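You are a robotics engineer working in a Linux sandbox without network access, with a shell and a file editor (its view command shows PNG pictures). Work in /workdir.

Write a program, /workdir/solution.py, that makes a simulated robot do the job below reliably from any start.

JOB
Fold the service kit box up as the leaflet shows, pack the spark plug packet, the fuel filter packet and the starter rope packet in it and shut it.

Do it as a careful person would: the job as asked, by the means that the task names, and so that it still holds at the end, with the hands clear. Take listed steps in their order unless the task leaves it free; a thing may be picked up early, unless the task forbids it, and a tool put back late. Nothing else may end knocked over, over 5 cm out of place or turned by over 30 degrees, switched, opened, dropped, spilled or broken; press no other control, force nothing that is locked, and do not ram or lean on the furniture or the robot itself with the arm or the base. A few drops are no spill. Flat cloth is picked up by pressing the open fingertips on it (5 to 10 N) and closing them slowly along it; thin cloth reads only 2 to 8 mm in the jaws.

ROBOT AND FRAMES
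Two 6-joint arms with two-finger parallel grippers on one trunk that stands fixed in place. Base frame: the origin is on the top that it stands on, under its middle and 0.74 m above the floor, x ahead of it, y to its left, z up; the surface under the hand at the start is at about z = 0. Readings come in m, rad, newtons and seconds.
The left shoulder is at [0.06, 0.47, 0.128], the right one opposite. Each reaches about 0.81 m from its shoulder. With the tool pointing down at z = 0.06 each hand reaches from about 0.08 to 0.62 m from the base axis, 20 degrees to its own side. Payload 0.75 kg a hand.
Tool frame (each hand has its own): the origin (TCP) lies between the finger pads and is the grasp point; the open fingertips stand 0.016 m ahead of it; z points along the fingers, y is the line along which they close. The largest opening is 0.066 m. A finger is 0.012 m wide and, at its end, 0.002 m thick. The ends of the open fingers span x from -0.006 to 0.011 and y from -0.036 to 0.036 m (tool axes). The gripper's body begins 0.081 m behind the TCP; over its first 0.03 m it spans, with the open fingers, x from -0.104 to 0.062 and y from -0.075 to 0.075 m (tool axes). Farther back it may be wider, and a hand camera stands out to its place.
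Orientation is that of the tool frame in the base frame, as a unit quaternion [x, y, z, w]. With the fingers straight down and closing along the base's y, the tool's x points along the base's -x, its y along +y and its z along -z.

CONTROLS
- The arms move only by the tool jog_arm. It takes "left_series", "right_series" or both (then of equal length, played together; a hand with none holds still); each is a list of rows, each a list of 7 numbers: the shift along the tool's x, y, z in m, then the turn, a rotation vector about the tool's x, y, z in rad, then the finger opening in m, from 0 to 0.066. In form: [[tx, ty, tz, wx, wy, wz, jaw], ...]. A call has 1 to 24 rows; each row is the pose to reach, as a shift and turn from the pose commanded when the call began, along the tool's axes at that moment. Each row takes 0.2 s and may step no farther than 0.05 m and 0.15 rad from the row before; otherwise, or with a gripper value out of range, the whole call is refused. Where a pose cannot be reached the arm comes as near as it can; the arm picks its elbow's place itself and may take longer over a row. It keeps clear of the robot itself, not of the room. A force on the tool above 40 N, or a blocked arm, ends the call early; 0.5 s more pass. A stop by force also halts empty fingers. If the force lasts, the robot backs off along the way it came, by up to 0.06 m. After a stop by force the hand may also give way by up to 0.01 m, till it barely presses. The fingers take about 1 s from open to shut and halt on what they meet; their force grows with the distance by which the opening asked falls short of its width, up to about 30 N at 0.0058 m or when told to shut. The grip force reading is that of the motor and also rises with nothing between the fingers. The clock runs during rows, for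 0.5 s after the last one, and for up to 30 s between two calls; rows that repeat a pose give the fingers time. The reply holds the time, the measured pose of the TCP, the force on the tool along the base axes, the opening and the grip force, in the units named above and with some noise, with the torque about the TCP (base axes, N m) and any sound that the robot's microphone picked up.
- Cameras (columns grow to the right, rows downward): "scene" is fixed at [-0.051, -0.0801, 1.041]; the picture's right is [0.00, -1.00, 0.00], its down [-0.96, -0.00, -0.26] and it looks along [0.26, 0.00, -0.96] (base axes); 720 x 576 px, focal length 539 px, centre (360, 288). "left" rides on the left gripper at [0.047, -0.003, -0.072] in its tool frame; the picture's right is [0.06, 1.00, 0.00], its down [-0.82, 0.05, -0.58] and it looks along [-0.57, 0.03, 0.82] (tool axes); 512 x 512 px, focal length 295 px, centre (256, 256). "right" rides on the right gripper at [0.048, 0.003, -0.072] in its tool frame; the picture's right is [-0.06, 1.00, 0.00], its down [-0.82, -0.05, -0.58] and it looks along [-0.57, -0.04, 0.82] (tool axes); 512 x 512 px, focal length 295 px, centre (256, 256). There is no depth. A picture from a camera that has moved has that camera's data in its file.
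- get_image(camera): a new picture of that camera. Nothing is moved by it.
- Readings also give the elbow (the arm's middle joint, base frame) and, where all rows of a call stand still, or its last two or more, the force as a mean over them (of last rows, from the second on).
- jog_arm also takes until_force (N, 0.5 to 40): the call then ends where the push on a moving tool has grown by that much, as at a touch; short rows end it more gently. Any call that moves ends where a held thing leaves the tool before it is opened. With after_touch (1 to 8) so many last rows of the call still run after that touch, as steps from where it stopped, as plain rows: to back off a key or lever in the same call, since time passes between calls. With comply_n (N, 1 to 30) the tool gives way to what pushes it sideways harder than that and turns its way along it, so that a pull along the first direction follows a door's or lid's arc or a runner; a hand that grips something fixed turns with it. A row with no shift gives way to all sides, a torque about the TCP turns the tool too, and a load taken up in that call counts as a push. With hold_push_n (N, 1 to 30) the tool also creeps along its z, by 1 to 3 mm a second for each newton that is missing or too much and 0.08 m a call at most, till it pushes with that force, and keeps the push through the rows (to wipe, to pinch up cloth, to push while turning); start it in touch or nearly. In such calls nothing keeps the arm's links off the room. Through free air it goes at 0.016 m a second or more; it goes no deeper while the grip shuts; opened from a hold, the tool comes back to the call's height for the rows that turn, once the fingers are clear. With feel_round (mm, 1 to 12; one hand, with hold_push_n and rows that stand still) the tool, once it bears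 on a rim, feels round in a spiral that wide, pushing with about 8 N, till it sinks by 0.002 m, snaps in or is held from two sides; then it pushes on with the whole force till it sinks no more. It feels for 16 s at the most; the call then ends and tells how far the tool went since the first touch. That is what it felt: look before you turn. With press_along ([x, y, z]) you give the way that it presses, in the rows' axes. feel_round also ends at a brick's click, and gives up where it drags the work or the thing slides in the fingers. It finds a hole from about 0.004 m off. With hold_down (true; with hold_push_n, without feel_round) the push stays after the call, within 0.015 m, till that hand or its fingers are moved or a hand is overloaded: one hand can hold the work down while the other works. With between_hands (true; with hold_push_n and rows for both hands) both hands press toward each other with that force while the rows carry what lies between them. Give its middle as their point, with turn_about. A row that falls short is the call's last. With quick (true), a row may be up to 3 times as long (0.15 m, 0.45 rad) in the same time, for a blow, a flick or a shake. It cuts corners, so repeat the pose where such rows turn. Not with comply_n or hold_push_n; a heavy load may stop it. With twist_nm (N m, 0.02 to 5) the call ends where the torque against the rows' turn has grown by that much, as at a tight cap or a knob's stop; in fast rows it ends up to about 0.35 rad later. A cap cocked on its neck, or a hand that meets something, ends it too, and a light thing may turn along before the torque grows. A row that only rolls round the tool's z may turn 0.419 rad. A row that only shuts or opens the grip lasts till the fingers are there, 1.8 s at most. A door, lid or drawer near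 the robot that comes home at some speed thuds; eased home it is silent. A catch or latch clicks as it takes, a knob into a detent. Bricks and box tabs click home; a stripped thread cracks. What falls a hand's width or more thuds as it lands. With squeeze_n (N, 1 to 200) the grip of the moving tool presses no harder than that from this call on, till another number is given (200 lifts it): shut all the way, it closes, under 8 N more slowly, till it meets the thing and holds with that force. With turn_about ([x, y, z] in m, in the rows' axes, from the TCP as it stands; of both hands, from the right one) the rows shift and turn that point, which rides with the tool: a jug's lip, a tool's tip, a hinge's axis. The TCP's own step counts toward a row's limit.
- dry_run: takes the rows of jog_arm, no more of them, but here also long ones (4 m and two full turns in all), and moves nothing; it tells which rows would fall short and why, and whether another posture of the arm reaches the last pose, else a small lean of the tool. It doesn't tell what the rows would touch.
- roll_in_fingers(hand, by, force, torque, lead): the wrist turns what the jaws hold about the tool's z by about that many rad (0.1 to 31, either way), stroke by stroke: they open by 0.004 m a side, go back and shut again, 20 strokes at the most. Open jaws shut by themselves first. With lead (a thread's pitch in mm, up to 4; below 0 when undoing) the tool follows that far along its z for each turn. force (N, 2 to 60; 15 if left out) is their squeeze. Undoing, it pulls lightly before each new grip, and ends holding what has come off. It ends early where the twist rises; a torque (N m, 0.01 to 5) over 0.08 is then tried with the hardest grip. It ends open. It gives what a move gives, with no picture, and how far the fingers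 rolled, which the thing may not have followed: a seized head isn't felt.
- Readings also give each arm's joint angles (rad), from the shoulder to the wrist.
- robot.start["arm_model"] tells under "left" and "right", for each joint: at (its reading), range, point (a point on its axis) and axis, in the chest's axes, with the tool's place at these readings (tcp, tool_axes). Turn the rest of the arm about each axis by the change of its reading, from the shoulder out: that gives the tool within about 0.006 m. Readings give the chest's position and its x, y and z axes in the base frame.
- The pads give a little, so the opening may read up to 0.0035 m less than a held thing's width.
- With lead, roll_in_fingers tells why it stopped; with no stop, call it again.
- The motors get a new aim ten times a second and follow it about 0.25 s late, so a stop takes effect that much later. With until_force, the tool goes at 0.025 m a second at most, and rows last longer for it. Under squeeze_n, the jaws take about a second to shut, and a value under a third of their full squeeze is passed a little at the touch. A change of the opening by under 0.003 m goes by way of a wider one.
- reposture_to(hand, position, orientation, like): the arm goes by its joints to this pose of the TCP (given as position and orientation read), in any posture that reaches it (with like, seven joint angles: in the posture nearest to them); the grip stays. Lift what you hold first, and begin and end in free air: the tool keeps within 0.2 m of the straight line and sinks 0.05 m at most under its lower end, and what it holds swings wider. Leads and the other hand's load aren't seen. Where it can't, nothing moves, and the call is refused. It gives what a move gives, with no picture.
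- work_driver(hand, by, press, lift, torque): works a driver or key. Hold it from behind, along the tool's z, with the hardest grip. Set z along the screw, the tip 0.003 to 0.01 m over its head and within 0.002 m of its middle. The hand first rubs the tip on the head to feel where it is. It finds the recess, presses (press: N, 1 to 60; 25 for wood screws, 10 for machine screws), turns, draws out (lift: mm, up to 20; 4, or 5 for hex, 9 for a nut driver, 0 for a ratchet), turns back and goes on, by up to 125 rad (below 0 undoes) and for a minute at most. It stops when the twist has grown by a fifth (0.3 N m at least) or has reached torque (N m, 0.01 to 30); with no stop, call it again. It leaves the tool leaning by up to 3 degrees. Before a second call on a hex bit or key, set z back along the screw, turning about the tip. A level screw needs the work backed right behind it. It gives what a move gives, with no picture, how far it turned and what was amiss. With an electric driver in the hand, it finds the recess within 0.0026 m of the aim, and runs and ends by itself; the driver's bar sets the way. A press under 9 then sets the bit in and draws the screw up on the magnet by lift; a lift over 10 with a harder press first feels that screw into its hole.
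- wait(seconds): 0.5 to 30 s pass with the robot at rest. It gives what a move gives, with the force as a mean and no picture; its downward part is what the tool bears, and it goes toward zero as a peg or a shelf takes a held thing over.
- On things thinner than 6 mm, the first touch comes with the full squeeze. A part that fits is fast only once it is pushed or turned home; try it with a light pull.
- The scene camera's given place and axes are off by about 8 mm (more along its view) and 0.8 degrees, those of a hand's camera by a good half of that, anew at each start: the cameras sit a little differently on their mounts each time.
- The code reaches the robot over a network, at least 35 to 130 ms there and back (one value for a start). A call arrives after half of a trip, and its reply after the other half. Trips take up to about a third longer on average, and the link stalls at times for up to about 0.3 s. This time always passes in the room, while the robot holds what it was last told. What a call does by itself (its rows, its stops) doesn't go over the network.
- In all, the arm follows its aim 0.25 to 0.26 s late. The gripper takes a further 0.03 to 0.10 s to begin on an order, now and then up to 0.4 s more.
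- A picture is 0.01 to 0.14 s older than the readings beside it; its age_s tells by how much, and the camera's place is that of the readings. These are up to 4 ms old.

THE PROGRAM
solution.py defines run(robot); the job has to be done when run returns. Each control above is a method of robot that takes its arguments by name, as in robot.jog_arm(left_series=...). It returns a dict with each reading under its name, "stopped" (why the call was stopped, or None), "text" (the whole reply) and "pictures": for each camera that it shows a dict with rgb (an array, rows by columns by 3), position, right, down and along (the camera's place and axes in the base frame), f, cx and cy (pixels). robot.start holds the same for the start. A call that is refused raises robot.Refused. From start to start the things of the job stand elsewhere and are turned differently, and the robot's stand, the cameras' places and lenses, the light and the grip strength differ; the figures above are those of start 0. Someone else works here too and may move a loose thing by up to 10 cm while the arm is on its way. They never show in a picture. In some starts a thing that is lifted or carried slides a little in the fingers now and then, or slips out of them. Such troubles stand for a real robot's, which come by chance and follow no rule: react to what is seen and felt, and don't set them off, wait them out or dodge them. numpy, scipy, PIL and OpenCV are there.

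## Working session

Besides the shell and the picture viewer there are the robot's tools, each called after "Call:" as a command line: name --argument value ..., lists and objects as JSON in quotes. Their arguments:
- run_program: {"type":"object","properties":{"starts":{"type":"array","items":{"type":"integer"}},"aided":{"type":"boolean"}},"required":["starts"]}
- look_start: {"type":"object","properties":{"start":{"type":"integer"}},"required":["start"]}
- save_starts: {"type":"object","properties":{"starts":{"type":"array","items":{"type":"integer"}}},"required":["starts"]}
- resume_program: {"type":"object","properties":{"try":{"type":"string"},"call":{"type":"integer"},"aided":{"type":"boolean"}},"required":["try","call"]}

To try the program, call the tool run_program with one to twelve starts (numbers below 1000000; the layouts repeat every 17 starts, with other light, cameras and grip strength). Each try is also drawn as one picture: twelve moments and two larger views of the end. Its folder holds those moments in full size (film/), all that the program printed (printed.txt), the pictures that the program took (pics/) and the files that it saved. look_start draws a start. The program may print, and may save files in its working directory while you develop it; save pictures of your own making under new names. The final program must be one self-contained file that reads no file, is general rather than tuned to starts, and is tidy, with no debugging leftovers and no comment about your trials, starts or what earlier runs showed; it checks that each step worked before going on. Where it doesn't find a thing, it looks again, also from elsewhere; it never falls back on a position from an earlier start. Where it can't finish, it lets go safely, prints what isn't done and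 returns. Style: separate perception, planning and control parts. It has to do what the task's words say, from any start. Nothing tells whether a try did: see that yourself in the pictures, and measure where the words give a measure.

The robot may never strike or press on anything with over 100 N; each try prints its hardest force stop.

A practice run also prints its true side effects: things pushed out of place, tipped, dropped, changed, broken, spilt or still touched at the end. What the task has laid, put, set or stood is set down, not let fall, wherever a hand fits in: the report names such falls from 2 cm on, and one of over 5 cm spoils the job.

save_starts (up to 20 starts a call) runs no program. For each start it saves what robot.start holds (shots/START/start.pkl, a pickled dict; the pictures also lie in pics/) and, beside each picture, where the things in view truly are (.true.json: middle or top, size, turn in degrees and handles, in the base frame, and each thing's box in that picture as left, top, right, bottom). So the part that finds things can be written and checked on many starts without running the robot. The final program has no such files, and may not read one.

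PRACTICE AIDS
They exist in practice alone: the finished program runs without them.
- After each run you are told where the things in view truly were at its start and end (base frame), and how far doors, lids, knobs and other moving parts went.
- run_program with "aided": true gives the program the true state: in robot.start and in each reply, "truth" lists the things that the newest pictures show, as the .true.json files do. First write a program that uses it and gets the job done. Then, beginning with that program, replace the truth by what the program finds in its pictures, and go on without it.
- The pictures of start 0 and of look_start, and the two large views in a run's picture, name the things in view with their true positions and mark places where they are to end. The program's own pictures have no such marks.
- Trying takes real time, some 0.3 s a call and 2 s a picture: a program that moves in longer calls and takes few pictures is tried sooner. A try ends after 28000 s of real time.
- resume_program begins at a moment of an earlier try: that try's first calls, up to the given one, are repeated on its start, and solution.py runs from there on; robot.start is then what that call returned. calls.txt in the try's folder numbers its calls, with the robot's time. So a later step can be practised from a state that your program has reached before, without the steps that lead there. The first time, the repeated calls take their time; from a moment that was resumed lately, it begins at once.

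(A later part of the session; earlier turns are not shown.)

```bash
        running, first = np.ones(len(candidates), bool), None
        for group in groups:
            places, done = self.places[candidates[running]], []
            for task in group:
                scores = np.ones(len(places))
                for choices in task:
                    alive = scores > enough
                    scores[alive] = np.minimum(scores[alive], self.survey(choices, places[alive]))
                done.append(scores > enough)
                values[running] += np.where(done[-1], 0.7 * scores if first else 2 * np.minimum(scores, 0.9), 0)
            if not first:
                first, values[~np.any(done, 0)] = group, -np.inf
            running[running] = np.all(done, 0)
            if not running.any():
                break
            running &= values >= np.sort(values)[-60:][0]
        for k in np.argsort(-values)[:12]:
            if np.isfinite(values[k]) and any(self.stance(task[0], table_pose(*self.places[candidates[k]])).score > enough for task in first):
                return candidates[k]
        return None

''')
s=s.replace('''    # ---- free moves ----

    def transit(self, hand, start, goal, jaws, obstacles, patience=200):
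        """Joint rows from start to goal that keep clear of the room, the table and the obstacles (balls); None if there are none."""''','''    # ---- carrying packets ----

    def _grasp_ratings(self, hand, places, poses, jaws, obstacles):
        """Ratings by pose of the packet and by grasp."""
        tools = places[:, None] @ poses
        ratings = self.reach(hand, np.stack([withdrawn(tools, 0.07), tools, raised(tools, 0.07)], -3), jaws[:, None])
        for k in np.flatnonzero(ratings.max(1) > 0):
            good, near = ratings[k] > 0, obstacles[np.linalg.norm(obstacles[:, :3] - places[k, :3, 3], axis=1) < 0.25]
            balls = gripper_balls(np.stack([tools[k, good], raised(tools[k, good], 0.03)]), np.tile(jaws[good], (2, 1)))
            gaps = np.minimum(gap_between(balls, near).min(0) + 0.004, Choices.off_table(balls[0]))
            ratings[k, good] = np.minimum(ratings[k, good], gaps / 0.01)
        return ratings

    def carry(self, packet, goals, costs, obstacles):
        """The hand, grasp, width and goal with which to carry a packet to one of the goals, or else to a spot from which
        another grasp can; None if there is no way."""
        poses, widths, extra = grasps(packet.size)

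        def rated(places, opening):
            ratings = np.array([self._grasp_ratings(hand, places, poses, np.minimum(widths + opening, JAW_OPEN), obstacles) for hand in HANDS])
            return np.where(ratings > 0.15, ratings - extra, -9)

        def free(places):
            balls = np.array([packet_balls(packet._replace(place=np.zeros(3)), T) for T in places])
            return np.minimum(self.room.clearance(balls), gap_between(balls, obstacles))

        taking = rated(table_pose(*packet.place)[None], 0.02)
        setting = rated(goals, 0.008) - costs[:, None] - 9 * (free(goals) < 0.002)[:, None]
        scores = np.minimum(taking, setting)
        if scores.max() < -1:
            goals = table_pose(*np.array(list(itertools.product(np.arange(0.14, 0.5, 0.08), np.arange(-0.3, 0.4, 0.08), np.arange(8) * np.pi / 4))).T)
            goals = goals[free(goals) > 0.04]
            there = rated(goals, 0.02)
            scores = np.minimum(np.minimum(taking, there), np.minimum(there, setting.max(1, keepdims=True)).max((0, 2))[:, None])
        hand, goal, grasp = np.unravel_index(scores.argmax(), scores.shape)
        return (HANDS[hand], poses[grasp], widths[grasp], goals[goal]) if scores.max() > -1 else None

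    # ---- free moves ----

    def viewpoints(self, hand, point, distance, obstacles):
        """Tool poses that point at point from that far, and what it costs to take them."""
        poses = np.array([pose(point - distance * axes[:, 2], axes) for axes in self.VIEWS])
        gaps = gap_between(arm_balls(hand, solve_joints(hand, poses), JAW_OPEN), obstacles)
        ratings = np.minimum(self.reach(hand, poses[:, None], JAW_OPEN), gaps / 0.03)
        return poses[ratings > 0.45], (2 - ratings + poses[:, 2, 2])[ratings > 0.45]

    def transit(self, hand, start, goal, jaws, obstacles, load=0.0, patience=200):
        """Joint rows from start to goal that keep clear of the room, the table and the obstacles (balls); None if there are none.
        load is the radius of what the hand carries."""''')
s=s.replace('''            balls = arm_balls(hand, np.vstack([start, (np.vstack([start, rows[:-1]]) + rows) / 2, rows]), max(jaws))
            gaps = np.minimum(np.minimum(self.room.clearance(balls), gap_between(balls, obstacles)),
                              (balls[..., 2] - balls[..., 3]).min(1))
''','''            balls = arm_balls(hand, np.vstack([start, (np.vstack([start, rows[:-1]]) + rows) / 2, rows]), max(jaws))
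            gaps = (balls[..., 2] - balls[..., 3]).min(1)
            balls[:, 2:4, 3] += load
            gaps = np.minimum(gaps, np.minimum(self.room.clearance(balls), gap_between(balls, obstacles)))
''')
s=s.replace("_off_table","off_table")
s=s.replace('''    ENOUGH = 0.4
''','''    VIEWS = [pointing_down(bearing, lean, roll) for lean, bearings in ((0, (0, 30, 60)), (20, range(0, 360, 60)), (36, range(0, 360, 45)),
                                                                       (50, range(0, 360, 30))) for bearing in bearings for roll in range(4)]
''')
s=s.rstrip('\n')+'\n\n\n'
open('src/40_planner.py','w').write(s)
s=open('src/30_strokes.py').read().replace("_pointing_down","pointing_down")
open('src/30_strokes.py','w').write(s)

s=open('src/50_servo.py').read()
s=s.replace("arm.read_pose, arm.jaw)","arm.read_pose)")
old=s[s.index("    def settle("):s.index("    def grip(")]
s=s.replace(old,'')
open('src/50_servo.py','w').write(s)
E
cat > src/60_job.py <<'E'
# ======================================================================================
# Control: moving about and looking
# ======================================================================================


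class Mover:
    """Moves the hands about the room."""

    def __init__(self, robot):
        self.estimator, self.room = Estimator(), Room()
        self.servo, self.planner = Servo(robot, self.estimator), Planner(self.room, self.estimator)
        self.held = None            # the hand that presses the carton down, and its pose on the carton
        self.packed = {}            # the packets in the carton, placed in its frame

    @property
    def carton(self):
        return self.estimator.carton

    @property
    def place(self):
        return table_place(self.carton)

    @property
    def angles(self):
        return self.estimator.angles

    def holding(self, hand):
        return bool(self.held) and self.held[0] == hand

    def obstacles(self, arms=()):
        """Balls for the carton, what is in it, and these arms."""
        return np.vstack([carton_balls(self.angles, table=self.carton)] + [packet_balls(packet, self.carton) for packet in self.packed.values()]
                         + [arm_balls(hand, self.servo.joints(hand), self.servo.arms[hand].jaw) for hand in arms])

    def go(self, hand, point, load=0.0, may_park=True):
        """Take a hand through free air to a waypoint; the other hand makes room if it has to."""
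        def way():
            return self.planner.transit(hand, self.servo.joints(hand), goal, (self.servo.arms[hand].jaw, point.jaw), self.obstacles([other]), load)

        goal, other = solve_joints(hand, point.pose), OTHER[hand]
        self.servo.synchronise(hand)
        may_park = may_park and not self.holding(other)
        if may_park and gap_between(arm_balls(hand, goal, JAW_OPEN), arm_balls(other, self.servo.joints(other), JAW_OPEN)) < 0.04:
            self.park(other)
        rows = way()
        if rows is None and may_park:
            self.park(other)
            rows = way()
        if rows is None:
            raise Trouble("the %s hand has no free way" % hand)
        self.servo.follow({hand: [(q, point.jaw, NO_FORCE) for q in rows]}, free=not load)

    def park(self, hand):
        if self.holding(hand):
            self.let_go()
        if np.abs(self.servo.tool(hand) - Planner.PARKED[hand]).max() > 0.08:
            self.go(hand, Waypoint(Planner.PARKED[hand], JAW_OPEN), may_park=False)

    def play(self, hand, waypoints, step=0.01, **options):
        """Follow waypoints given in the carton's frame."""
        braced = self.holding(OTHER[hand]) and options.get("onward", False)
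        self.servo.move(hand, placed(self.carton, waypoints), step, 0.14, braced=braced, **options)

    def let_go(self):
        if self.held:
            hand, self.held = self.held[0], None
            here = self.servo.tool(hand)
            self.servo.move(hand, [(here, None), (raised(here, 0.004), None), (withdrawn(raised(here, 0.004), HOVER), None)], 0.012)

    def back_off(self, hand):
        """Ease the fingers open and draw them out of whatever they are at."""
        self.servo.carrying, jaw = False, min(self.servo.arms[hand].jaw + 0.014, JAW_OPEN)
        for distance, height in ((0.0, 0.0), (0.03, 0.005), (0.0, 0.045)):
            with contextlib.suppress(Trouble):
                self.servo.move(hand, [(withdrawn(raised(self.servo.tool(hand), height), distance), jaw)], 0.01, squeeze_n=200)


class Observer(Mover):
    """Keeps the estimates of the carton and the other things true to the pictures."""

    SURVEY = [(0.16, 0.34), (0.16, 0.08), (0.42, 0.46), (0.42, 0.16), (0.62, 0.2), (0.32, -0.1), (0.62, 0.45), (0.2, -0.3), (0.1, 0.12)]

    def __init__(self, robot):
        super().__init__(robot)
        self.views = {camera: self.servo.view(camera, picture) for camera, picture in robot.start["pictures"].items()}
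        self.calibrated = False

    def see(self, camera):
        self.views[camera] = self.servo.view(camera)
        return self.views[camera]

    def look(self, camera, scans=None):
        """Refine the carton's estimate by a new picture; gives the fit, or None if the picture does not bear the estimate out."""
        fit = self.estimator.fit_carton(self.see(camera), scans)
        if fit.good:
            self.estimator.accept(fit)
        self.note_packets(self.views[camera])
        return fit if fit.good else None

    def look_at(self, point, distance, tried, hands=HANDS, panels=()):
        """Point a free hand's camera at point, otherwise than from the poses tried, and so that the folds of these panels
        show well; gives that hand."""
        options = []
        for hand, stretch in itertools.product(hands, (1, 1.5)):
            if self.holding(hand):
                continue
            poses, costs = self.planner.viewpoints(hand, point, distance * stretch, self.obstacles(self.held[:1] if self.held else ()))
            costs = costs + stretch + 0.25 * np.abs(solve_joints(hand, poses) - self.servo.joints(hand)).max(-1)
            for before in tried:
                costs += 2.5 * np.exp(-((poses - before) ** 2).sum((1, 2)) / 1.5)
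            options += [(costs[k] - sum(np.log(self.estimator.sensitivity(self.views[hand], poses[k], name) + 100) for name in panels)
                         / max(len(panels), 1), hand, poses[k]) for k in np.argsort(costs)[:30]]
        for _, hand, T in sorted(options, key=lambda option: option[0])[:4]:
            with contextlib.suppress(NoWay):
                self.go(hand, Waypoint(T, JAW_OPEN))
                tried.append(T)
                return hand
        if not self.held:
            raise Trouble("no hand can look there")
        self.let_go()
        return self.look_at(point, distance, tried, hands, panels)

    # ---- the carton ----

    def find_carton(self, spread=(0.13, 0.13, 50 * DEG)):
        """Seek the carton round about its last place, first from afar."""
        place, tried = self.place, []
        for attempt in range(6):
            camera = self.look_at(np.r_[place[:2], 0], 0.2, tried) if attempt else "scene"
            if self.look(camera):
                return
            fit = seek_carton(self.estimator, self.views[camera], place - spread, place + spread)
            if fit.good and fit.matched > 80:
                self.estimator.accept(fit)
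                return
        raise Trouble("the carton is nowhere to be seen")

    def measure(self, scans):
        """Find the folds of panels that may lie anywhere in their ranges; tells whether all of them showed."""
        tried = []
        for name in scans:
            self.estimator.expect_folds(folded(name, fold_of(self.angles, name)), 0.15)
        for attempt in range(4):
            middles = [transform(panel_pose(self.angles, name), lifted(PANELS[name].outline.mean(0), 0.0)) for name in scans]
            fit = self.look(self.look_at(transform(self.carton, np.mean(middles, 0)), 0.11, tried, panels=scans), scans)
            if fit:
                scans = {name: limits for name, limits in scans.items() if name in fit.unseen or self.estimator.doubt(name) > 2 * DEG}
            elif attempt:
                with contextlib.suppress(Trouble):
                    self.find_carton()
            else:
                self.estimator.loosen(0.012, 0.1)
            if not scans:
                return True
        return False

    # ---- the other things ----

    def note_packets(self, view):
        """Take over from a picture the packets that it shows better than before, or elsewhere; gives what it shows."""
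        found = find_packets(view, self.estimator.eye(view)) if self.calibrated and not self.servo.carrying else {}
        for name, packet in found.items():
            known = self.packet(name)
            if known is None or packet.doubt < ROUGH and (packet.doubt < known.doubt + 0.001
                                                          or np.linalg.norm((packet.place - known.place)[:2]) > 0.02 + 3 * packet.doubt):
                self.put_on_record(name, packet)
        return found

    def packet(self, name):
        """A packet as placed in the base frame, or None."""
        if name in self.packed:
            return self.packed[name]._replace(place=table_place(self.carton @ table_pose(*self.packed[name].place)))
        return self.room.packets.get(name)

    def put_on_record(self, name, packet):
        self.forget(name)
        local = table_place(inverse(self.carton) @ table_pose(*packet.place))
        if abs(local[0]) < HALF_WIDTH and abs(local[1]) < HALF_DEPTH and self.angles["inner wall"] > 60 * DEG:
            self.packed[name] = packet._replace(place=local)
        else:
            self.room.packets[name] = packet

    def forget(self, name):
        self.packed.pop(name, None)
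        self.room.packets.pop(name, None)

    def sight_packet(self, name):
        """Look at a packet from nearby, seeking it all over the table if need be."""
        spots, tried = [np.array(spot) for spot in self.SURVEY], []
        self.note_packets(self.see("scene"))
        for _ in range(len(spots) + 8):
            known = self.packet(name)
            if known is None and not spots:
                break
            with contextlib.suppress(Trouble):
                hand = self.look_at(np.r_[known.place[:2] if known else spots.pop(0), 0.01], 0.12 if known else 0.2, tried if known else [])
                seen = self.note_packets(self.see(hand)).get(name)
                if seen and seen.doubt < 0.008:
                    self.put_on_record(name, seen)
                    return
                if seen:
                    self.put_on_record(name, seen)
                elif known and len(tried) % 2 == 0:
                    self.forget(name)
                    spots.insert(0, known.place[:2])
        raise Trouble("the %s packet is nowhere to be seen" % name)

    # ---- at the start ----

    def get_bearings(self):
        """Find everything, and learn from the flat blank how the arms and cameras are out of true."""
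        views = list(self.views.values())
        for hand in HANDS:
            self.servo.synchronise(hand)
            self.servo.move(hand, [(Planner.PARKED[hand], JAW_OPEN)], 0.035, free=True)
        views.append(self.see("scene"))
        self.room.leaflet = find_leaflet(self.estimator, views)
        self.estimator.place_carton((0.22, -0.08, 0), 0.02, 0.1)
        self.find_carton((0.24, 0.34, np.pi))
        for hand in HANDS:
            views += self._calibrate(hand)
        self.calibrated = True
        self.room.leaflet = find_leaflet(self.estimator, views)
        for spot in self.SURVEY[:4]:
            with contextlib.suppress(Trouble):
                views.append(self.see(self.look_at(np.r_[spot, 0], 0.2, [])))
        trinkets = []
        for view in views[3:]:
            self.note_packets(view)
            trinkets += find_trinkets(view, self.estimator.eye(view))
        for name in PACKETS:
            if self.packet(name) is None:
                self.sight_packet(name)
        for place in trinkets[::-1]:
            if all(np.linalg.norm(place - other) > gap for other, gap in
                   [(self.packet("spark plug").place[:2], 0.06)] + [(other, 0.025) for other in self.room.trinkets]):
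                self.room.trinkets.append(place)

    def _calibrate(self, hand):
        views, tried, mounted = [], [], False
        spots = [transform(self.carton, [x, y, 0]) for x, y in ((-0.07, 0), (0.07, 0), (0, -0.08), (0, 0.13))]
        spots = sorted(spots, key=lambda spot: np.linalg.norm(spot - SHOULDER[hand]))
        for attempt in range(8):
            with contextlib.suppress(Trouble):
                view = self.see(self.look_at(spots[attempt % 2], (0.17, 0.12)[len(views) > 1], tried, [hand]))
                fingers = self.estimator.fit_fingers(view)
                if not mounted and fingers.share > 0.8:
                    self.estimator.accept(fingers)
                    mounted = True
                fit = self.estimator.fit_carton(view)
                if fit.good and fit.share > 0.7:
                    self.estimator.accept(fit)
                    views.append(view)
                else:
                    self.find_carton()
            if mounted and len(views) >= 4:
                break
        self.park(hand)
        if len(views) < 2:
            raise Trouble("the %s camera does not show the carton" % hand)
        return views


# ======================================================================================
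# Control: the job
# ======================================================================================


class Worker(Observer):
    """Does single steps on the carton and the packets."""

    def hover(self, hand, point):
        """Take a hand to a waypoint over the carton, and see that the carton is still there."""
        before = self.place
        self.go(hand, placed(self.carton, [point])[0])
        self.estimator.loosen(0.002, 0.015, 0.01)
        sure = self.look(hand)
        if not sure:
            self.find_carton()
        if Planner.effort(Planner.moves(before, self.place)) > 0.018:
            raise Moved("the carton has moved")
        if not sure:
            self.go(hand, placed(self.carton, [point])[0])

    def miss(self, hand, point):
        """How far the tool is from a waypoint, along the carton's axes."""
        return transform(inverse(self.carton) @ self.servo.tool(hand), TIP) - transform(point.pose, TIP)

    @contextlib.contextmanager
    def touching(self, hand):
        try:
            yield
        except Trouble:
            self.back_off(hand)
            raise

    # ---- holding the carton down ----

    def press(self, hand, point):
        """Touch down lightly, then press from the height that was felt; gives the waypoint at that height."""
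        self.play(hand, [Waypoint(raised(point.pose, 0.007), point.jaw), Waypoint(point.pose, point.jaw),
                         Waypoint(point.pose, point.jaw, -5 * EZ)], 0.006)
        felt = self.miss(hand, point)[2]
        if abs(felt) > 0.006:
            raise Trouble("the %s hand did not come down on the card" % hand)
        point = point._replace(pose=raised(point.pose, felt))
        self.play(hand, [point._replace(force=-5 * EZ), point], onward=True)
        return point

    def hold(self, hand, T):
        self.hover(hand, Waypoint(raised(T, HOVER), 0.045))
        with self.touching(hand):
            self.play(hand, [Waypoint(raised(T, 0.014), 0.0)], free=True)
            self.press(hand, Waypoint(T, 0.0, bracing(NO_FORCE)))
        self.held = hand, T

    # ---- strokes ----

    def take_stance(self, stance):
        hand = stance.hand
        if not (self.holding(OTHER[hand]) and np.allclose(self.held[1], stance.hold) and self.servo.arms[OTHER[hand]].exact):
            self.let_go()
            self.park(hand)
            self.hold(OTHER[hand], stance.hold)
        self.hover(hand, stance.stroke.legs["hover"][0])

    def perform(self, step, stance):
        """Play the stroke, and measure what has come of it."""
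        try:
            with self.touching(stance.hand):
                getattr(self, "_" + step.kind)(stance.hand, stance.stroke.legs)
            self.estimator.expect_folds({name: angle for name, angle in step.shapes[-1].items() if angle != step.shapes[0][name]}, 0.06)
        finally:
            self.estimator.loosen(0.005, 0.04, 0.03)
            if step.kind == "shut":
                self.let_go()
                self.measure_lid()
            else:
                self.measure(scans_after(step))

    def measure_lid(self):
        """The lid is either down, or it has sprung open along with the back wall."""
        self.estimator.expect_folds({"back wall": 90 * DEG, "lid": 90 * DEG, "flap": 88 * DEG}, 0.04)
        if not self.measure({"lid": (65 * DEG, 100 * DEG)}):
            self.estimator.expect_folds({"back wall": 45 * DEG, "lid": 35 * DEG, "flap": 55 * DEG}, 0.1)
            self.measure({"back wall": (20 * DEG, 95 * DEG), "lid": (-3 * DEG, 80 * DEG), "flap": (-30 * DEG, 110 * DEG)})

    def _lift(self, hand, legs):
        self.play(hand, legs["hover"] + legs["reach"][:1])
        self.play(hand, legs["reach"][1:], 0.003, onward=True)
        self.play(hand, legs["work"], onward=True)
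        self.play(hand, legs["leave"], onward=True)

    def _fold(self, hand, legs):
        self.play(hand, legs["reach"])
        self.play(hand, legs["work"], 0.006, onward=True)
        self.play(hand, legs["back"] + legs["leave"], onward=True)

    def _pinch(self, hand, legs):
        self.play(hand, legs["reach"])
        if np.linalg.norm(self.miss(hand, legs["reach"][-1])) > 0.009:
            raise Trouble("the fingers did not get round the card")
        self.servo.grip(hand, 0.0, squeeze_n=12)
        self.play(hand, legs["work"])
        self.play(hand, legs["back"], onward=True)
        self.play(hand, legs["leave"], squeeze_n=200)

    def _roll(self, hand, legs):
        self.play(hand, legs["reach"])
        self.play(hand, legs["work"], 0.004, onward=True)
        self.servo.grip(hand, 0.0)
        here = inverse(self.carton) @ self.servo.tool(hand)
        self.play(hand, [point._replace(pose=here) for point in legs["tuck"]], onward=True)
        self.play(hand, legs["leave"], onward=True)

    def _latch(self, hand, legs):
        self.play(hand, legs["reach"], 0.008)
        self.play(hand, legs["work"], onward=True)
        self.play(hand, legs["leave"], onward=True)

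    def _shut(self, hand, legs):
        self.play(hand, legs["reach"])
        self.play(hand, legs["work"], onward=True)
        self.play(hand, legs["tuck"], 0.005, onward=True)
        if self.miss(hand, legs["tuck"][-1])[2] > 0.0045:
            raise Trouble("the flap has come down on the front wall")
        self.play(hand, legs["home"], 0.005, onward=True)
        self.play(hand, legs["leave"], onward=True)

    # ---- sliding the carton ----

    def slide(self, goal):
        """Slide the carton to the planner's place number goal, in legs with a look after each."""
        self.let_go()
        for _ in range(16):
            here = self.place
            route = self.planner.route(self.angles, here, goal)
            efforts = np.r_[0, np.cumsum(self.planner.effort(np.diff(route, axis=0)))]
            if efforts[-1] < 0.016:
                return
            room = self.planner.carton_clearance(self.angles, route[efforts < 0.2]).min()
            hand, handle, count = self.planner.slide_grip(self.angles, route[efforts < np.interp(room, [0.01, 0.05], [0.11, 0.22])])
            if hand is None:
                raise Trouble("no hand can slide the carton")
            self.park(OTHER[hand])
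            with contextlib.suppress(Moved):
                self.hover(hand, handle.hover)
                try:
                    with self.touching(hand):
                        self._drag(hand, handle, route[:count] + np.outer(np.linspace(1, 0, count), Planner.moves(here, self.place)))
                finally:
                    if not self.look(hand):
                        self.find_carton()

    def _drag(self, hand, handle, route):
        grip = handle.grip
        if handle.pinch:
            self.play(hand, [grip])
            self.servo.grip(hand, 0.0)
            carried = Waypoint(raised(grip.pose, 0.002), 0.0)
        else:
            carried = self.press(hand, grip)
        try:
            self.servo.move(hand, [placed(T, [carried])[0] for T in table_pose(*route.T)], 0.014, 0.1, onward=True)
        finally:
            self.estimator.place_carton(table_place(self.servo.tool(hand) @ inverse(grip.pose)), 0.008, 0.06)
        self.play(hand, [Waypoint(grip.pose, grip.jaw), handle.hover], 0.012)

    # ---- carrying packets ----

    def carry(self, name, goals, costs):
        """Take a packet to one of the goals (poses), or part of the way there."""
        self.let_go()
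        if self.packet(name) is None or self.packet(name).doubt > 0.02:
            self.sight_packet(name)
        for _ in range(5):
            packet = self.packet(name)
            self.forget(name)
            plan = self.planner.carry(packet, goals, costs, self.obstacles())
            self.put_on_record(name, packet)
            if plan is None:
                raise Trouble("no hand can carry the %s packet" % name)
            hand, grasp, width, goal = plan
            self.park(OTHER[hand])
            self.go(hand, Waypoint(withdrawn(table_pose(*packet.place) @ grasp, 0.07), JAW_OPEN))
            seen = self.note_packets(self.see(hand)).get(name)
            if not seen or seen.doubt > 0.008:
                self.sight_packet(name)
                if np.linalg.norm((self.packet(name).place - packet.place)[:2]) > 0.004:
                    continue
                seen = self.packet(name)
                self.go(hand, Waypoint(withdrawn(table_pose(*packet.place) @ grasp, 0.07), JAW_OPEN))
            turn = wrap(2 * (seen.place[2] - packet.place[2])) / 2
            self.put_on_record(name, seen)
            if np.linalg.norm((seen.place - packet.place)[:2]) < 0.015 and abs(turn) < 12 * DEG and seen.size == packet.size:
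                start = raised(table_pose(*seen.place[:2], packet.place[2] + turn), CARD * (name in self.packed))
                return self._transfer(name, hand, start @ grasp, goal @ grasp, width, packet._replace(place=table_place(goal), doubt=0.01))
        raise Trouble("the %s packet does not lie still" % name)

    def _transfer(self, name, hand, start, goal, width, arrived):
        wide, narrow = (min(width + extra, JAW_OPEN) for extra in (0.02, 0.008))
        heights = [0.07 if gap_between(balls_of(T[None, :3, 3], 0.06), self.obstacles()) < 0 else 0.03 for T in (start, goal)]
        self.forget(name)
        with self.touching(hand):
            self.servo.move(hand, [(withdrawn(start, 0.035), wide), (withdrawn(start, 0.008), wide), (start, wide)], 0.009)
            self.servo.grip(hand, 0.0, squeeze_n=18)
            if abs(self.servo.arms[hand].jaw - width - 0.001) > 0.007:
                raise Trouble("the fingers have missed the %s packet" % name)
            self.servo.carrying = True
            self.servo.move(hand, [(raised(start, heights[0]), 0.0)], 0.012)
            try:
                self.go(hand, Waypoint(raised(goal, heights[1]), 0.0), load=arrived.size[0] / 2 - 0.01)
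            except NoWay:
                goal, arrived = start, arrived._replace(doubt=ROUGH)
            self.servo.move(hand, [(raised(goal, 0.012), 0.0)], 0.01)
            self.servo.move(hand, [(goal, 0.0), (goal, 0.0, -4 * EZ), (goal, 0.0, -4 * EZ)], 0.004, onward=True)
            if self.servo.arms[hand].jaw < width - 0.008:
                raise Trouble("the %s packet has slipped out" % name)
            self.servo.carrying, here = False, self.servo.tool(hand)
            self.servo.move(hand, [(here, narrow)] * 3 + [(raised(here, 0.07), narrow), (raised(here, 0.08), JAW_OPEN)], 0.012, squeeze_n=200)
        self.put_on_record(name, arrived)
        seen = self.note_packets(self.see(hand)).get(name)
        if not seen or seen.doubt > 0.008:
            self.sight_packet(name)


class Job(Worker):
    """Decides from what is seen which step is due, till the box is shut."""

    ASIDE = 0.37        # beyond this y, a packet is out of the way of the folding
    PARKING = table_pose(*np.array(list(itertools.product((0.33, 0.42, 0.5), (0.44, 0.53), np.arange(12) * np.pi / 6))).T)

    def __init__(self, robot):
        super().__init__(robot)
        self.tries, self.shunned, self.done = Counter(), [], False

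    @property
    def latched(self):
        return self.servo.clicks >= 2

    def work(self):
        self.get_bearings()
        troubles = 0
        while not self.done:
            try:
                self.next_step()
            except Trouble as trouble:
                troubles += 1
                print("Trying again, as %s." % trouble)
                if troubles > 30:
                    raise
                self.let_go()

    def attempt(self, what, limit):
        self.tries[what] += 1
        if self.tries[what] > limit:
            raise Stuck("%s has been tried too often" % what[1])

    def next_step(self):
        moves = [] if self.packed else next_moves(self.angles, self.tries, self.latched)
        astray = [name for name in PACKETS if name not in self.packed and (self.packet(name) is None or self.packet(name).place[1] < self.ASIDE)]
        unpacked = [name for name in PACKETS if name not in self.packed or not in_carton(self.packed[name])]
        if self.angles["lid"] > 84 * DEG:
            self.done = True
        elif moves and astray:
            name = min(astray, key=lambda name: self.tries["aside", name])
            self.attempt(("aside", name), 8)
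            self.carry(name, self.PARKING, 0.5 * np.linalg.norm(self.PARKING[:, :2, 3] - [0.33, 0.44], axis=1))
        elif moves:
            self.fold(moves)
        elif unpacked:
            self.attempt(("pack", unpacked[0]), 8)
            self.estimator.loosen(0.002, 0.015)
            self.find_carton()
            goals, costs = slots(unpacked[0])
            self.carry(unpacked[0], self.carton @ goals, costs)
        else:
            self.fold([(shut_step, "lid")])

    def fold(self, moves):
        """Make the move that goes best from here, or slide the carton to where some do."""
        options = [(Choices(maker(self.angles, name)), (maker, name)) for maker, name in moves]
        arrived = self.shunned and Planner.effort(Planner.moves(self.shunned[-1], self.place)) < 0.03
        stances = [self.planner.stance(choices, self.carton, self.held, self.tries[move]) for choices, move in options]
        stance, (choices, move) = max(zip(stances, options), key=lambda pair: pair[0].score + 0.3 * (pair[1][1][0] is fold_step))
        if stance.score > (0.2 if arrived else 0.4):
            self.take_stance(stance)
            self.attempt(move, 7)
            self.shunned = self.shunned[-1:]
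            self.perform(choices.step, stance)
            return
        self.attempt(("slide", "sliding the carton"), 24)
        self.let_go()
        for enough in (0.4, 0.2):
            goal = self.planner.best_place(self.angles, self.place, self.agenda(options), self.shunned + [self.place], enough)
            if goal is not None:
                self.shunned.append(self.planner.places[goal])
                return self.slide(goal)
        self.shunned.append(self.place)
        raise Trouble("no place suits the next step")

    def agenda(self, options):
        """The groups of tasks that are due, as far ahead as is worth planning for."""
        angles, tries, latched = self.angles, Counter(self.tries), self.latched
        for _ in range(3):
            tasks = [[choices] + ([Choices(fold_step(choices.step.shapes[-1], name))] if maker is lift_step else [])
                     for choices, (maker, name) in options]
            yield tasks
            before, kind = angles, options[0][0].step.kind
            for task in tasks:
                angles = {**angles, **{name: angle for name, angle in task[-1].step.shapes[-1].items() if angle != before[name]}}
            if kind == "shut":
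                return
            latched = latched or kind in ("roll", "latch")
            options = [(Choices(maker(angles, name)), (maker, name)) for maker, name in next_moves(angles, tries, latched) or [(shut_step, "lid")]]

    def clear_away(self):
        with contextlib.suppress(Trouble):
            self.let_go()
        for hand in HANDS + HANDS:
            with contextlib.suppress(Trouble):
                self.park(hand)

    def undone(self):
        folding = not self.packed and next_moves(self.angles, self.tries, self.latched)
        return ", ".join(["folding the box up"] * bool(folding) + ["packing the %s packet" % name for name in PACKETS if name not in self.packed]
                         + ["shutting the box"] * (not self.done))


def run(robot):
    job = Job(robot)
    try:
        job.work()
    except (Trouble, Stuck) as trouble:
        print("Giving up, as %s." % trouble)
    job.clear_away()
    print("Not done: %s." % job.undone() if job.undone() else "The box is folded, packed and shut.")
E
python - <<'E'
s=open('/workdir/src/60_job.py').read()
s=s.replace('raise Trouble("the %s hand has no free way" % hand)','raise NoWay("the %s hand has no free way" % hand)')
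open('/workdir/src/60_job.py','w').write(s)
s=open('/workdir/src/50_servo.py').read()
s=s.replace('''    """A step did not work."""
''','''    """A step did not work."""


class NoWay(Trouble):
    """A free move was not made, for want of room."""


class Moved(Trouble):
    """The carton is not where the step was planned for."""


class Stuck(Exception):
    """Trying again is of no use."""
''')
open('/workdir/src/50_servo.py','w').write(s)
s=open('/workdir/src/10_geometry.py').read()
s=s.replace("import copy\n","import contextlib\nimport copy\n")
open('/workdir/src/10_geometry.py','w').write(s)
E
cat > dev/d.py <<'E'
# dev wrapper round Job: logs against the truth, saves views and snapshots
import sys,pickle,os,time,glob,traceback
import core
from core import *
np.set_printoptions(precision=0,suppress=True,linewidth=250)
SHORT=lambda k:''.join(w[0] for w in k.split()).upper() if ' ' in k else k
class Proxy:
    def __init__(s,r,n=0):
        s._r=r; s.start=r.start; s.Refused=r.Refused; s.n=n; s.t=0; s.truth={}; s.log=open('log.pkl','ab'); s.take(r.start)
    def take(s,r):
        s.t=r.get('t',s.t)
        for t in r.get('truth') or []: s.truth[t['name'].replace('service kit box ','').replace('lid wing','wing').replace('lid flap','flap')]=dict(t,n=s.n)
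    def __getattr__(s,name):
        def f(**k):
            s.n+=1
            try: r=getattr(s._r,name)(**k)
            except s.Refused as e: print('   [%d] REFUSED'%s.n,name,str(e)[:150]); raise
            s.take(r)
            for key in r:
                if not key.startswith(('left_','right_','chest','stopped')) and 'joints allow' not in key and 'stops so far' not in key and key not in('text','t','truth','pictures','taken'): print('   [%d]'%s.n,key[:150],str(r[key])[:100])
            if r['stopped']: print('   [%d] STOP'%s.n,r['stopped'][:110])
            pickle.dump((s.n,name,k,{a:b for a,b in r.items() if a not in('pictures','text')}),s.log); s.log.flush()
            return r
        return f
class D(Job):
    def __init__(s,robot,snap=None):
        st=pickle.load(open('/workdir/runs/%s/snap%d.pkl'%snap,'rb')) if snap else None
        s.r=Proxy(robot,st['n'] if st else 0)
        if st: s.r.start=dict(s.r.start,pictures={})
        Job.__init__(s,s.r); s.resumed=bool(st)
        if st:
            s.estimator.__dict__.update(st['E']); s.room.__dict__.update(st['room']); s.r.truth=st['truth']; s.servo.clicks=st['clicks']
            for h in HANDS: s.servo.arms[h].__dict__.update(st['arms'][h])
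            s.__dict__.update(st['job']); s.views={c:View(c,*a) for c,a in st['views'].items()}
    def pack(s,v):
        g=v.given; return dict(rgb=v.rgb,position=g[:3,3],right=g[:3,0],down=g[:3,1],along=g[:3,2],f=v.f,cx=v.centre[0]+.5,cy=v.centre[1]+.5),v.joints,v.tool
    def snap(s):
        pickle.dump(dict(n=s.r.n,E=s.estimator.__dict__,room=s.room.__dict__,truth=s.r.truth,clicks=s.servo.clicks,arms={h:s.servo.arms[h].__dict__ for h in HANDS},
            job={k:v for k,v in s.__dict__.items() if k not in('r','estimator','room','servo','planner','views','resumed')},views={c:s.pack(s.views[c]) for c in HANDS}),open('snap%d.pkl'%s.r.n,'wb'))
    def say(s,*a): print('%d t%d c%d'%(s.r.n,s.r.t,time.process_time()),*a,flush=True)
    def get_bearings(s):
        if s.resumed: return
        Job.get_bearings(s); T=s.r.truth; e=lambda p,k:(np.array(p[:2])-T[k]['centre'][:2])*1e3 if k in T and p is not None else None
        s.say('BEARINGS box',s.place*[1e3,1e3,1/DEG],s.err(),'leaf',e(s.room.leaflet,'box leaflet'),*[(k[:4],(p.place[:2]*1e3).round().tolist(),str(e(p.place,k+' packet'))) for k,p in s.room.packets.items()],'tips',*[p*1e3 for p in s.room.trinkets])
    def err(s):
        b=s.r.truth.get('service kit box'); return b and 'e%s'%(Planner.moves(np.array([*b['centre'][:2],b['yaw']*DEG]),s.place)*[1e3,1e3,1/DEG])+(' tilt%d'%b['tilt'] if b['tilt']>2 else '')
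    def folds(s):
        T=s.r.truth; out=[]
        for k,a in s.angles.items():
            t=T.get(k,{}).get('now'); a=a/DEG
            if abs(a)>2.5 or abs(t or 0)>2.5: out.append('%s%.0f'%(SHORT(k),a)+('' if t is None or abs(t-a)<2.5 else '(%s%.0f)'%('' if T[k]['n']==s.r.n else '~',t)))
        return ' '.join(out)
    def see(s,cam):
        v=Job.see(s,cam); cv2.imwrite('c%03d_%s.jpg'%(s.r.n,cam),v.rgb[:,:,::-1],[1,95]); p=s.pack(v); p[0].pop('rgb')
        pickle.dump(dict(p=p,cam=cam,E=s.estimator.__dict__,truth=s.r.truth),open('w%03d.pkl'%s.r.n,'wb')); return v
    def look(s,cam,scans=None):
        f=Job.look(s,cam,scans)
        d=pickle.load(open('w%03d.pkl'%s.r.n,'rb')); d.update(scans=scans); pickle.dump(d,open('w%03d.pkl'%s.r.n,'wb'))
        if not f: s.say('   look failed',cam,list(scans or ''))
        elif f.unseen: s.say('   unseen',f.unseen)
        return f
    def next_step(s):
        s.snap(); Job.next_step(s)
    def perform(s,step,st):
        n=s.r.n
        try: Job.perform(s,step,st)
        finally: s.say(step.kind.upper(),SHORT(step.panel),'@%d'%n,st.hand[0],'%.2f/%.2f'%(st.score,st.stroke.cost),'->',s.folds(),s.err())
    def slide(s,goal):
        s.say('SLIDE',s.place*[1e3,1e3,1/DEG],'->',s.planner.places[goal]*[1e3,1e3,1/DEG]); Job.slide(s,goal)
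    def _drag(s,hand,handle,route):
        Job._drag(s,hand,handle,route); s.say('   drag',hand[0],'pinch'*handle.pinch,s.place*[1e3,1e3,1/DEG])
    def _transfer(s,name,hand,start,goal,width,arrived):
        n=s.r.n; Job._transfer(s,name,hand,start,goal,width,arrived); p=s.packed.get(name) or s.room.packets.get(name); t=s.r.truth.get(name+' packet')
        s.say('CARRY',name,'@%d'%n,hand[0],'lean%.0f'%(np.arccos(-start[2,2])/DEG),start[:2,3]*1e3,'->','in'*(name in s.packed),p.place*[1e3,1e3,1/DEG],t and (s.packet(name).place[:2]-t['centre'][:2])*1e3)
    def sight_packet(s,name):
        s.say('   sight',name); Job.sight_packet(s,name)
    def find_carton(s,*a):
        n=s.r.n; Job.find_carton(s,*a)
        if s.r.n>n+1: s.say('   found carton',s.err())
def go(robot,snap=None,cls=D):
    core.Job=lambda r:cls(r,snap)
    try: core.run(robot)
    except Exception: print(traceback.format_exc()[-1500:])
E
./build.sh; cat > solution.py <<'E'
import sys; sys.path.insert(0,'/workdir/dev')
from d import *
def run(robot): go(robot)
E
cat > dev/tc.py <<'E'
from t_plan import *
for n in range(17):
    T=truth(n); R=Room(); R.leaflet=pl(T['box leaflet']); P=Planner(R,Estimator())
    R.packets={k:Packet(pl(T[k+' packet']),PACKETS[k],0) for k in PACKETS if k+' packet' in T}; out=[]
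    for k in list(R.packets):
        p=R.packets.pop(k); t=time.time(); r=P.carry(p,Job.PARKING,0.5*np.linalg.norm(Job.PARKING[:,:2,3]-[.33,.44],axis=1),np.zeros((0,4)))
        out.append('%s %s '%(k[:4],(p.place[:2]*100).round())+('NONE' if r is None else '%s l%.0f w%.0f %s %.1fs'%(r[0][0],np.arccos(-r[1][2,2])/DEG,r[2]*1e3,(r[3][:2,3]*100).round(),time.time()-t)))
        if r: R.packets[k]=p._replace(place=table_place(r[3]))
    print(n,' | '.join(out))
E
cd dev; python tc.py
```

```text
0 star [48. 13.] l l16 w46 [33. 44.] 0.2s | fuel [ 27. -10.] l l32 w46 [33. 53.] 0.2s | spar [18.  0.] l l0 w22 [42. 44.] 0.1s
1 star [50. 19.] l l0 w46 [33. 44.] 0.2s | spar [21. 15.] l l0 w22 [42. 44.] 0.1s
2 fuel [42.  9.] l l0 w30 [33. 44.] 0.2s | spar [26.  7.] l l0 w22 [42. 44.] 0.1s
3 star [37. 11.] l l0 w46 [33. 44.] 0.2s | fuel [25.  7.] l l0 w30 [42. 44.] 0.3s | spar [34. 19.] l l0 w22 [33. 53.] 0.1s
4 star [68. 15.] l l46 w56 [33. 44.] 0.2s | fuel [24. 16.] l l0 w30 [42. 44.] 0.2s | spar [ 9. 10.] l l0 w22 [33. 53.] 0.1s
5 star [48. -1.] l l46 w56 [33. 44.] 0.2s | fuel [ 20. -11.] l l32 w30 [33. 53.] 0.2s | spar [12. 10.] l l0 w22 [42. 44.] 0.1s
6 star [34.  4.] l l0 w46 [33. 44.] 0.2s | fuel [9. 7.] l l0 w30 [42. 44.] 0.2s | spar [30. 13.] l l0 w22 [33. 53.] 0.1s
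7 star [47. 14.] l l16 w46 [33. 44.] 0.2s | fuel [12. -2.] l l0 w30 [42. 44.] 0.2s | spar [29.  9.] l l0 w22 [33. 53.] 0.1s
8 star [25. 12.] l l0 w46 [33. 44.] 0.2s | fuel [39. -5.] l l32 w30 [42. 44.] 0.2s | spar [10.  4.] l l16 w22 [33. 53.] 0.1s
9 star [16. 15.] l l0 w46 [33. 44.] 0.2s | fuel [25.  8.] l l0 w30 [42. 44.] 0.2s | spar [23. -3.] l l0 w22 [33. 53.] 0.1s
10 star [24. 17.] l l0 w46 [33. 44.] 0.2s | fuel [52.  9.] l l32 w30 [42. 44.] 0.2s | spar [24. -2.] l l0 w22 [33. 53.] 0.1s
11 star [55. 30.] l l0 w46 [33. 44.] 0.2s | fuel [15. 13.] l l0 w30 [42. 44.] 0.2s | spar [30. 15.] l l0 w22 [33. 53.] 0.1s
12 star [42.  9.] l l16 w46 [33. 44.] 0.2s | fuel [45. -8.] l l46 w46 [33. 53.] 0.2s | spar [28.  9.] l l0 w22 [42. 44.] 0.1s
13 star [63. -2.] NONE | fuel [  0. -11.] r l16 w30 [14. -6.] 1.3s | spar [ 39. -12.] l l46 w22 [33. 44.] 0.1s
14 star [40. 13.] l l0 w46 [33. 44.] 0.2s | fuel [34.  2.] l l0 w30 [33. 53.] 0.2s | spar [17.  5.] l l0 w22 [42. 44.] 0.1s
15 star [60. 15.] l l32 w46 [33. 44.] 0.3s | fuel [29.  6.] l l0 w30 [42. 44.] 0.2s | spar [ 3. 15.] l l0 w22 [33. 53.] 0.1s
16 star [64. 13.] l l46 w46 [33. 44.] 0.2s | fuel [29.  4.] l l0 w30 [42. 44.] 0.2s | spar [16.  0.] l l0 w22 [33. 53.] 0.1s
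```

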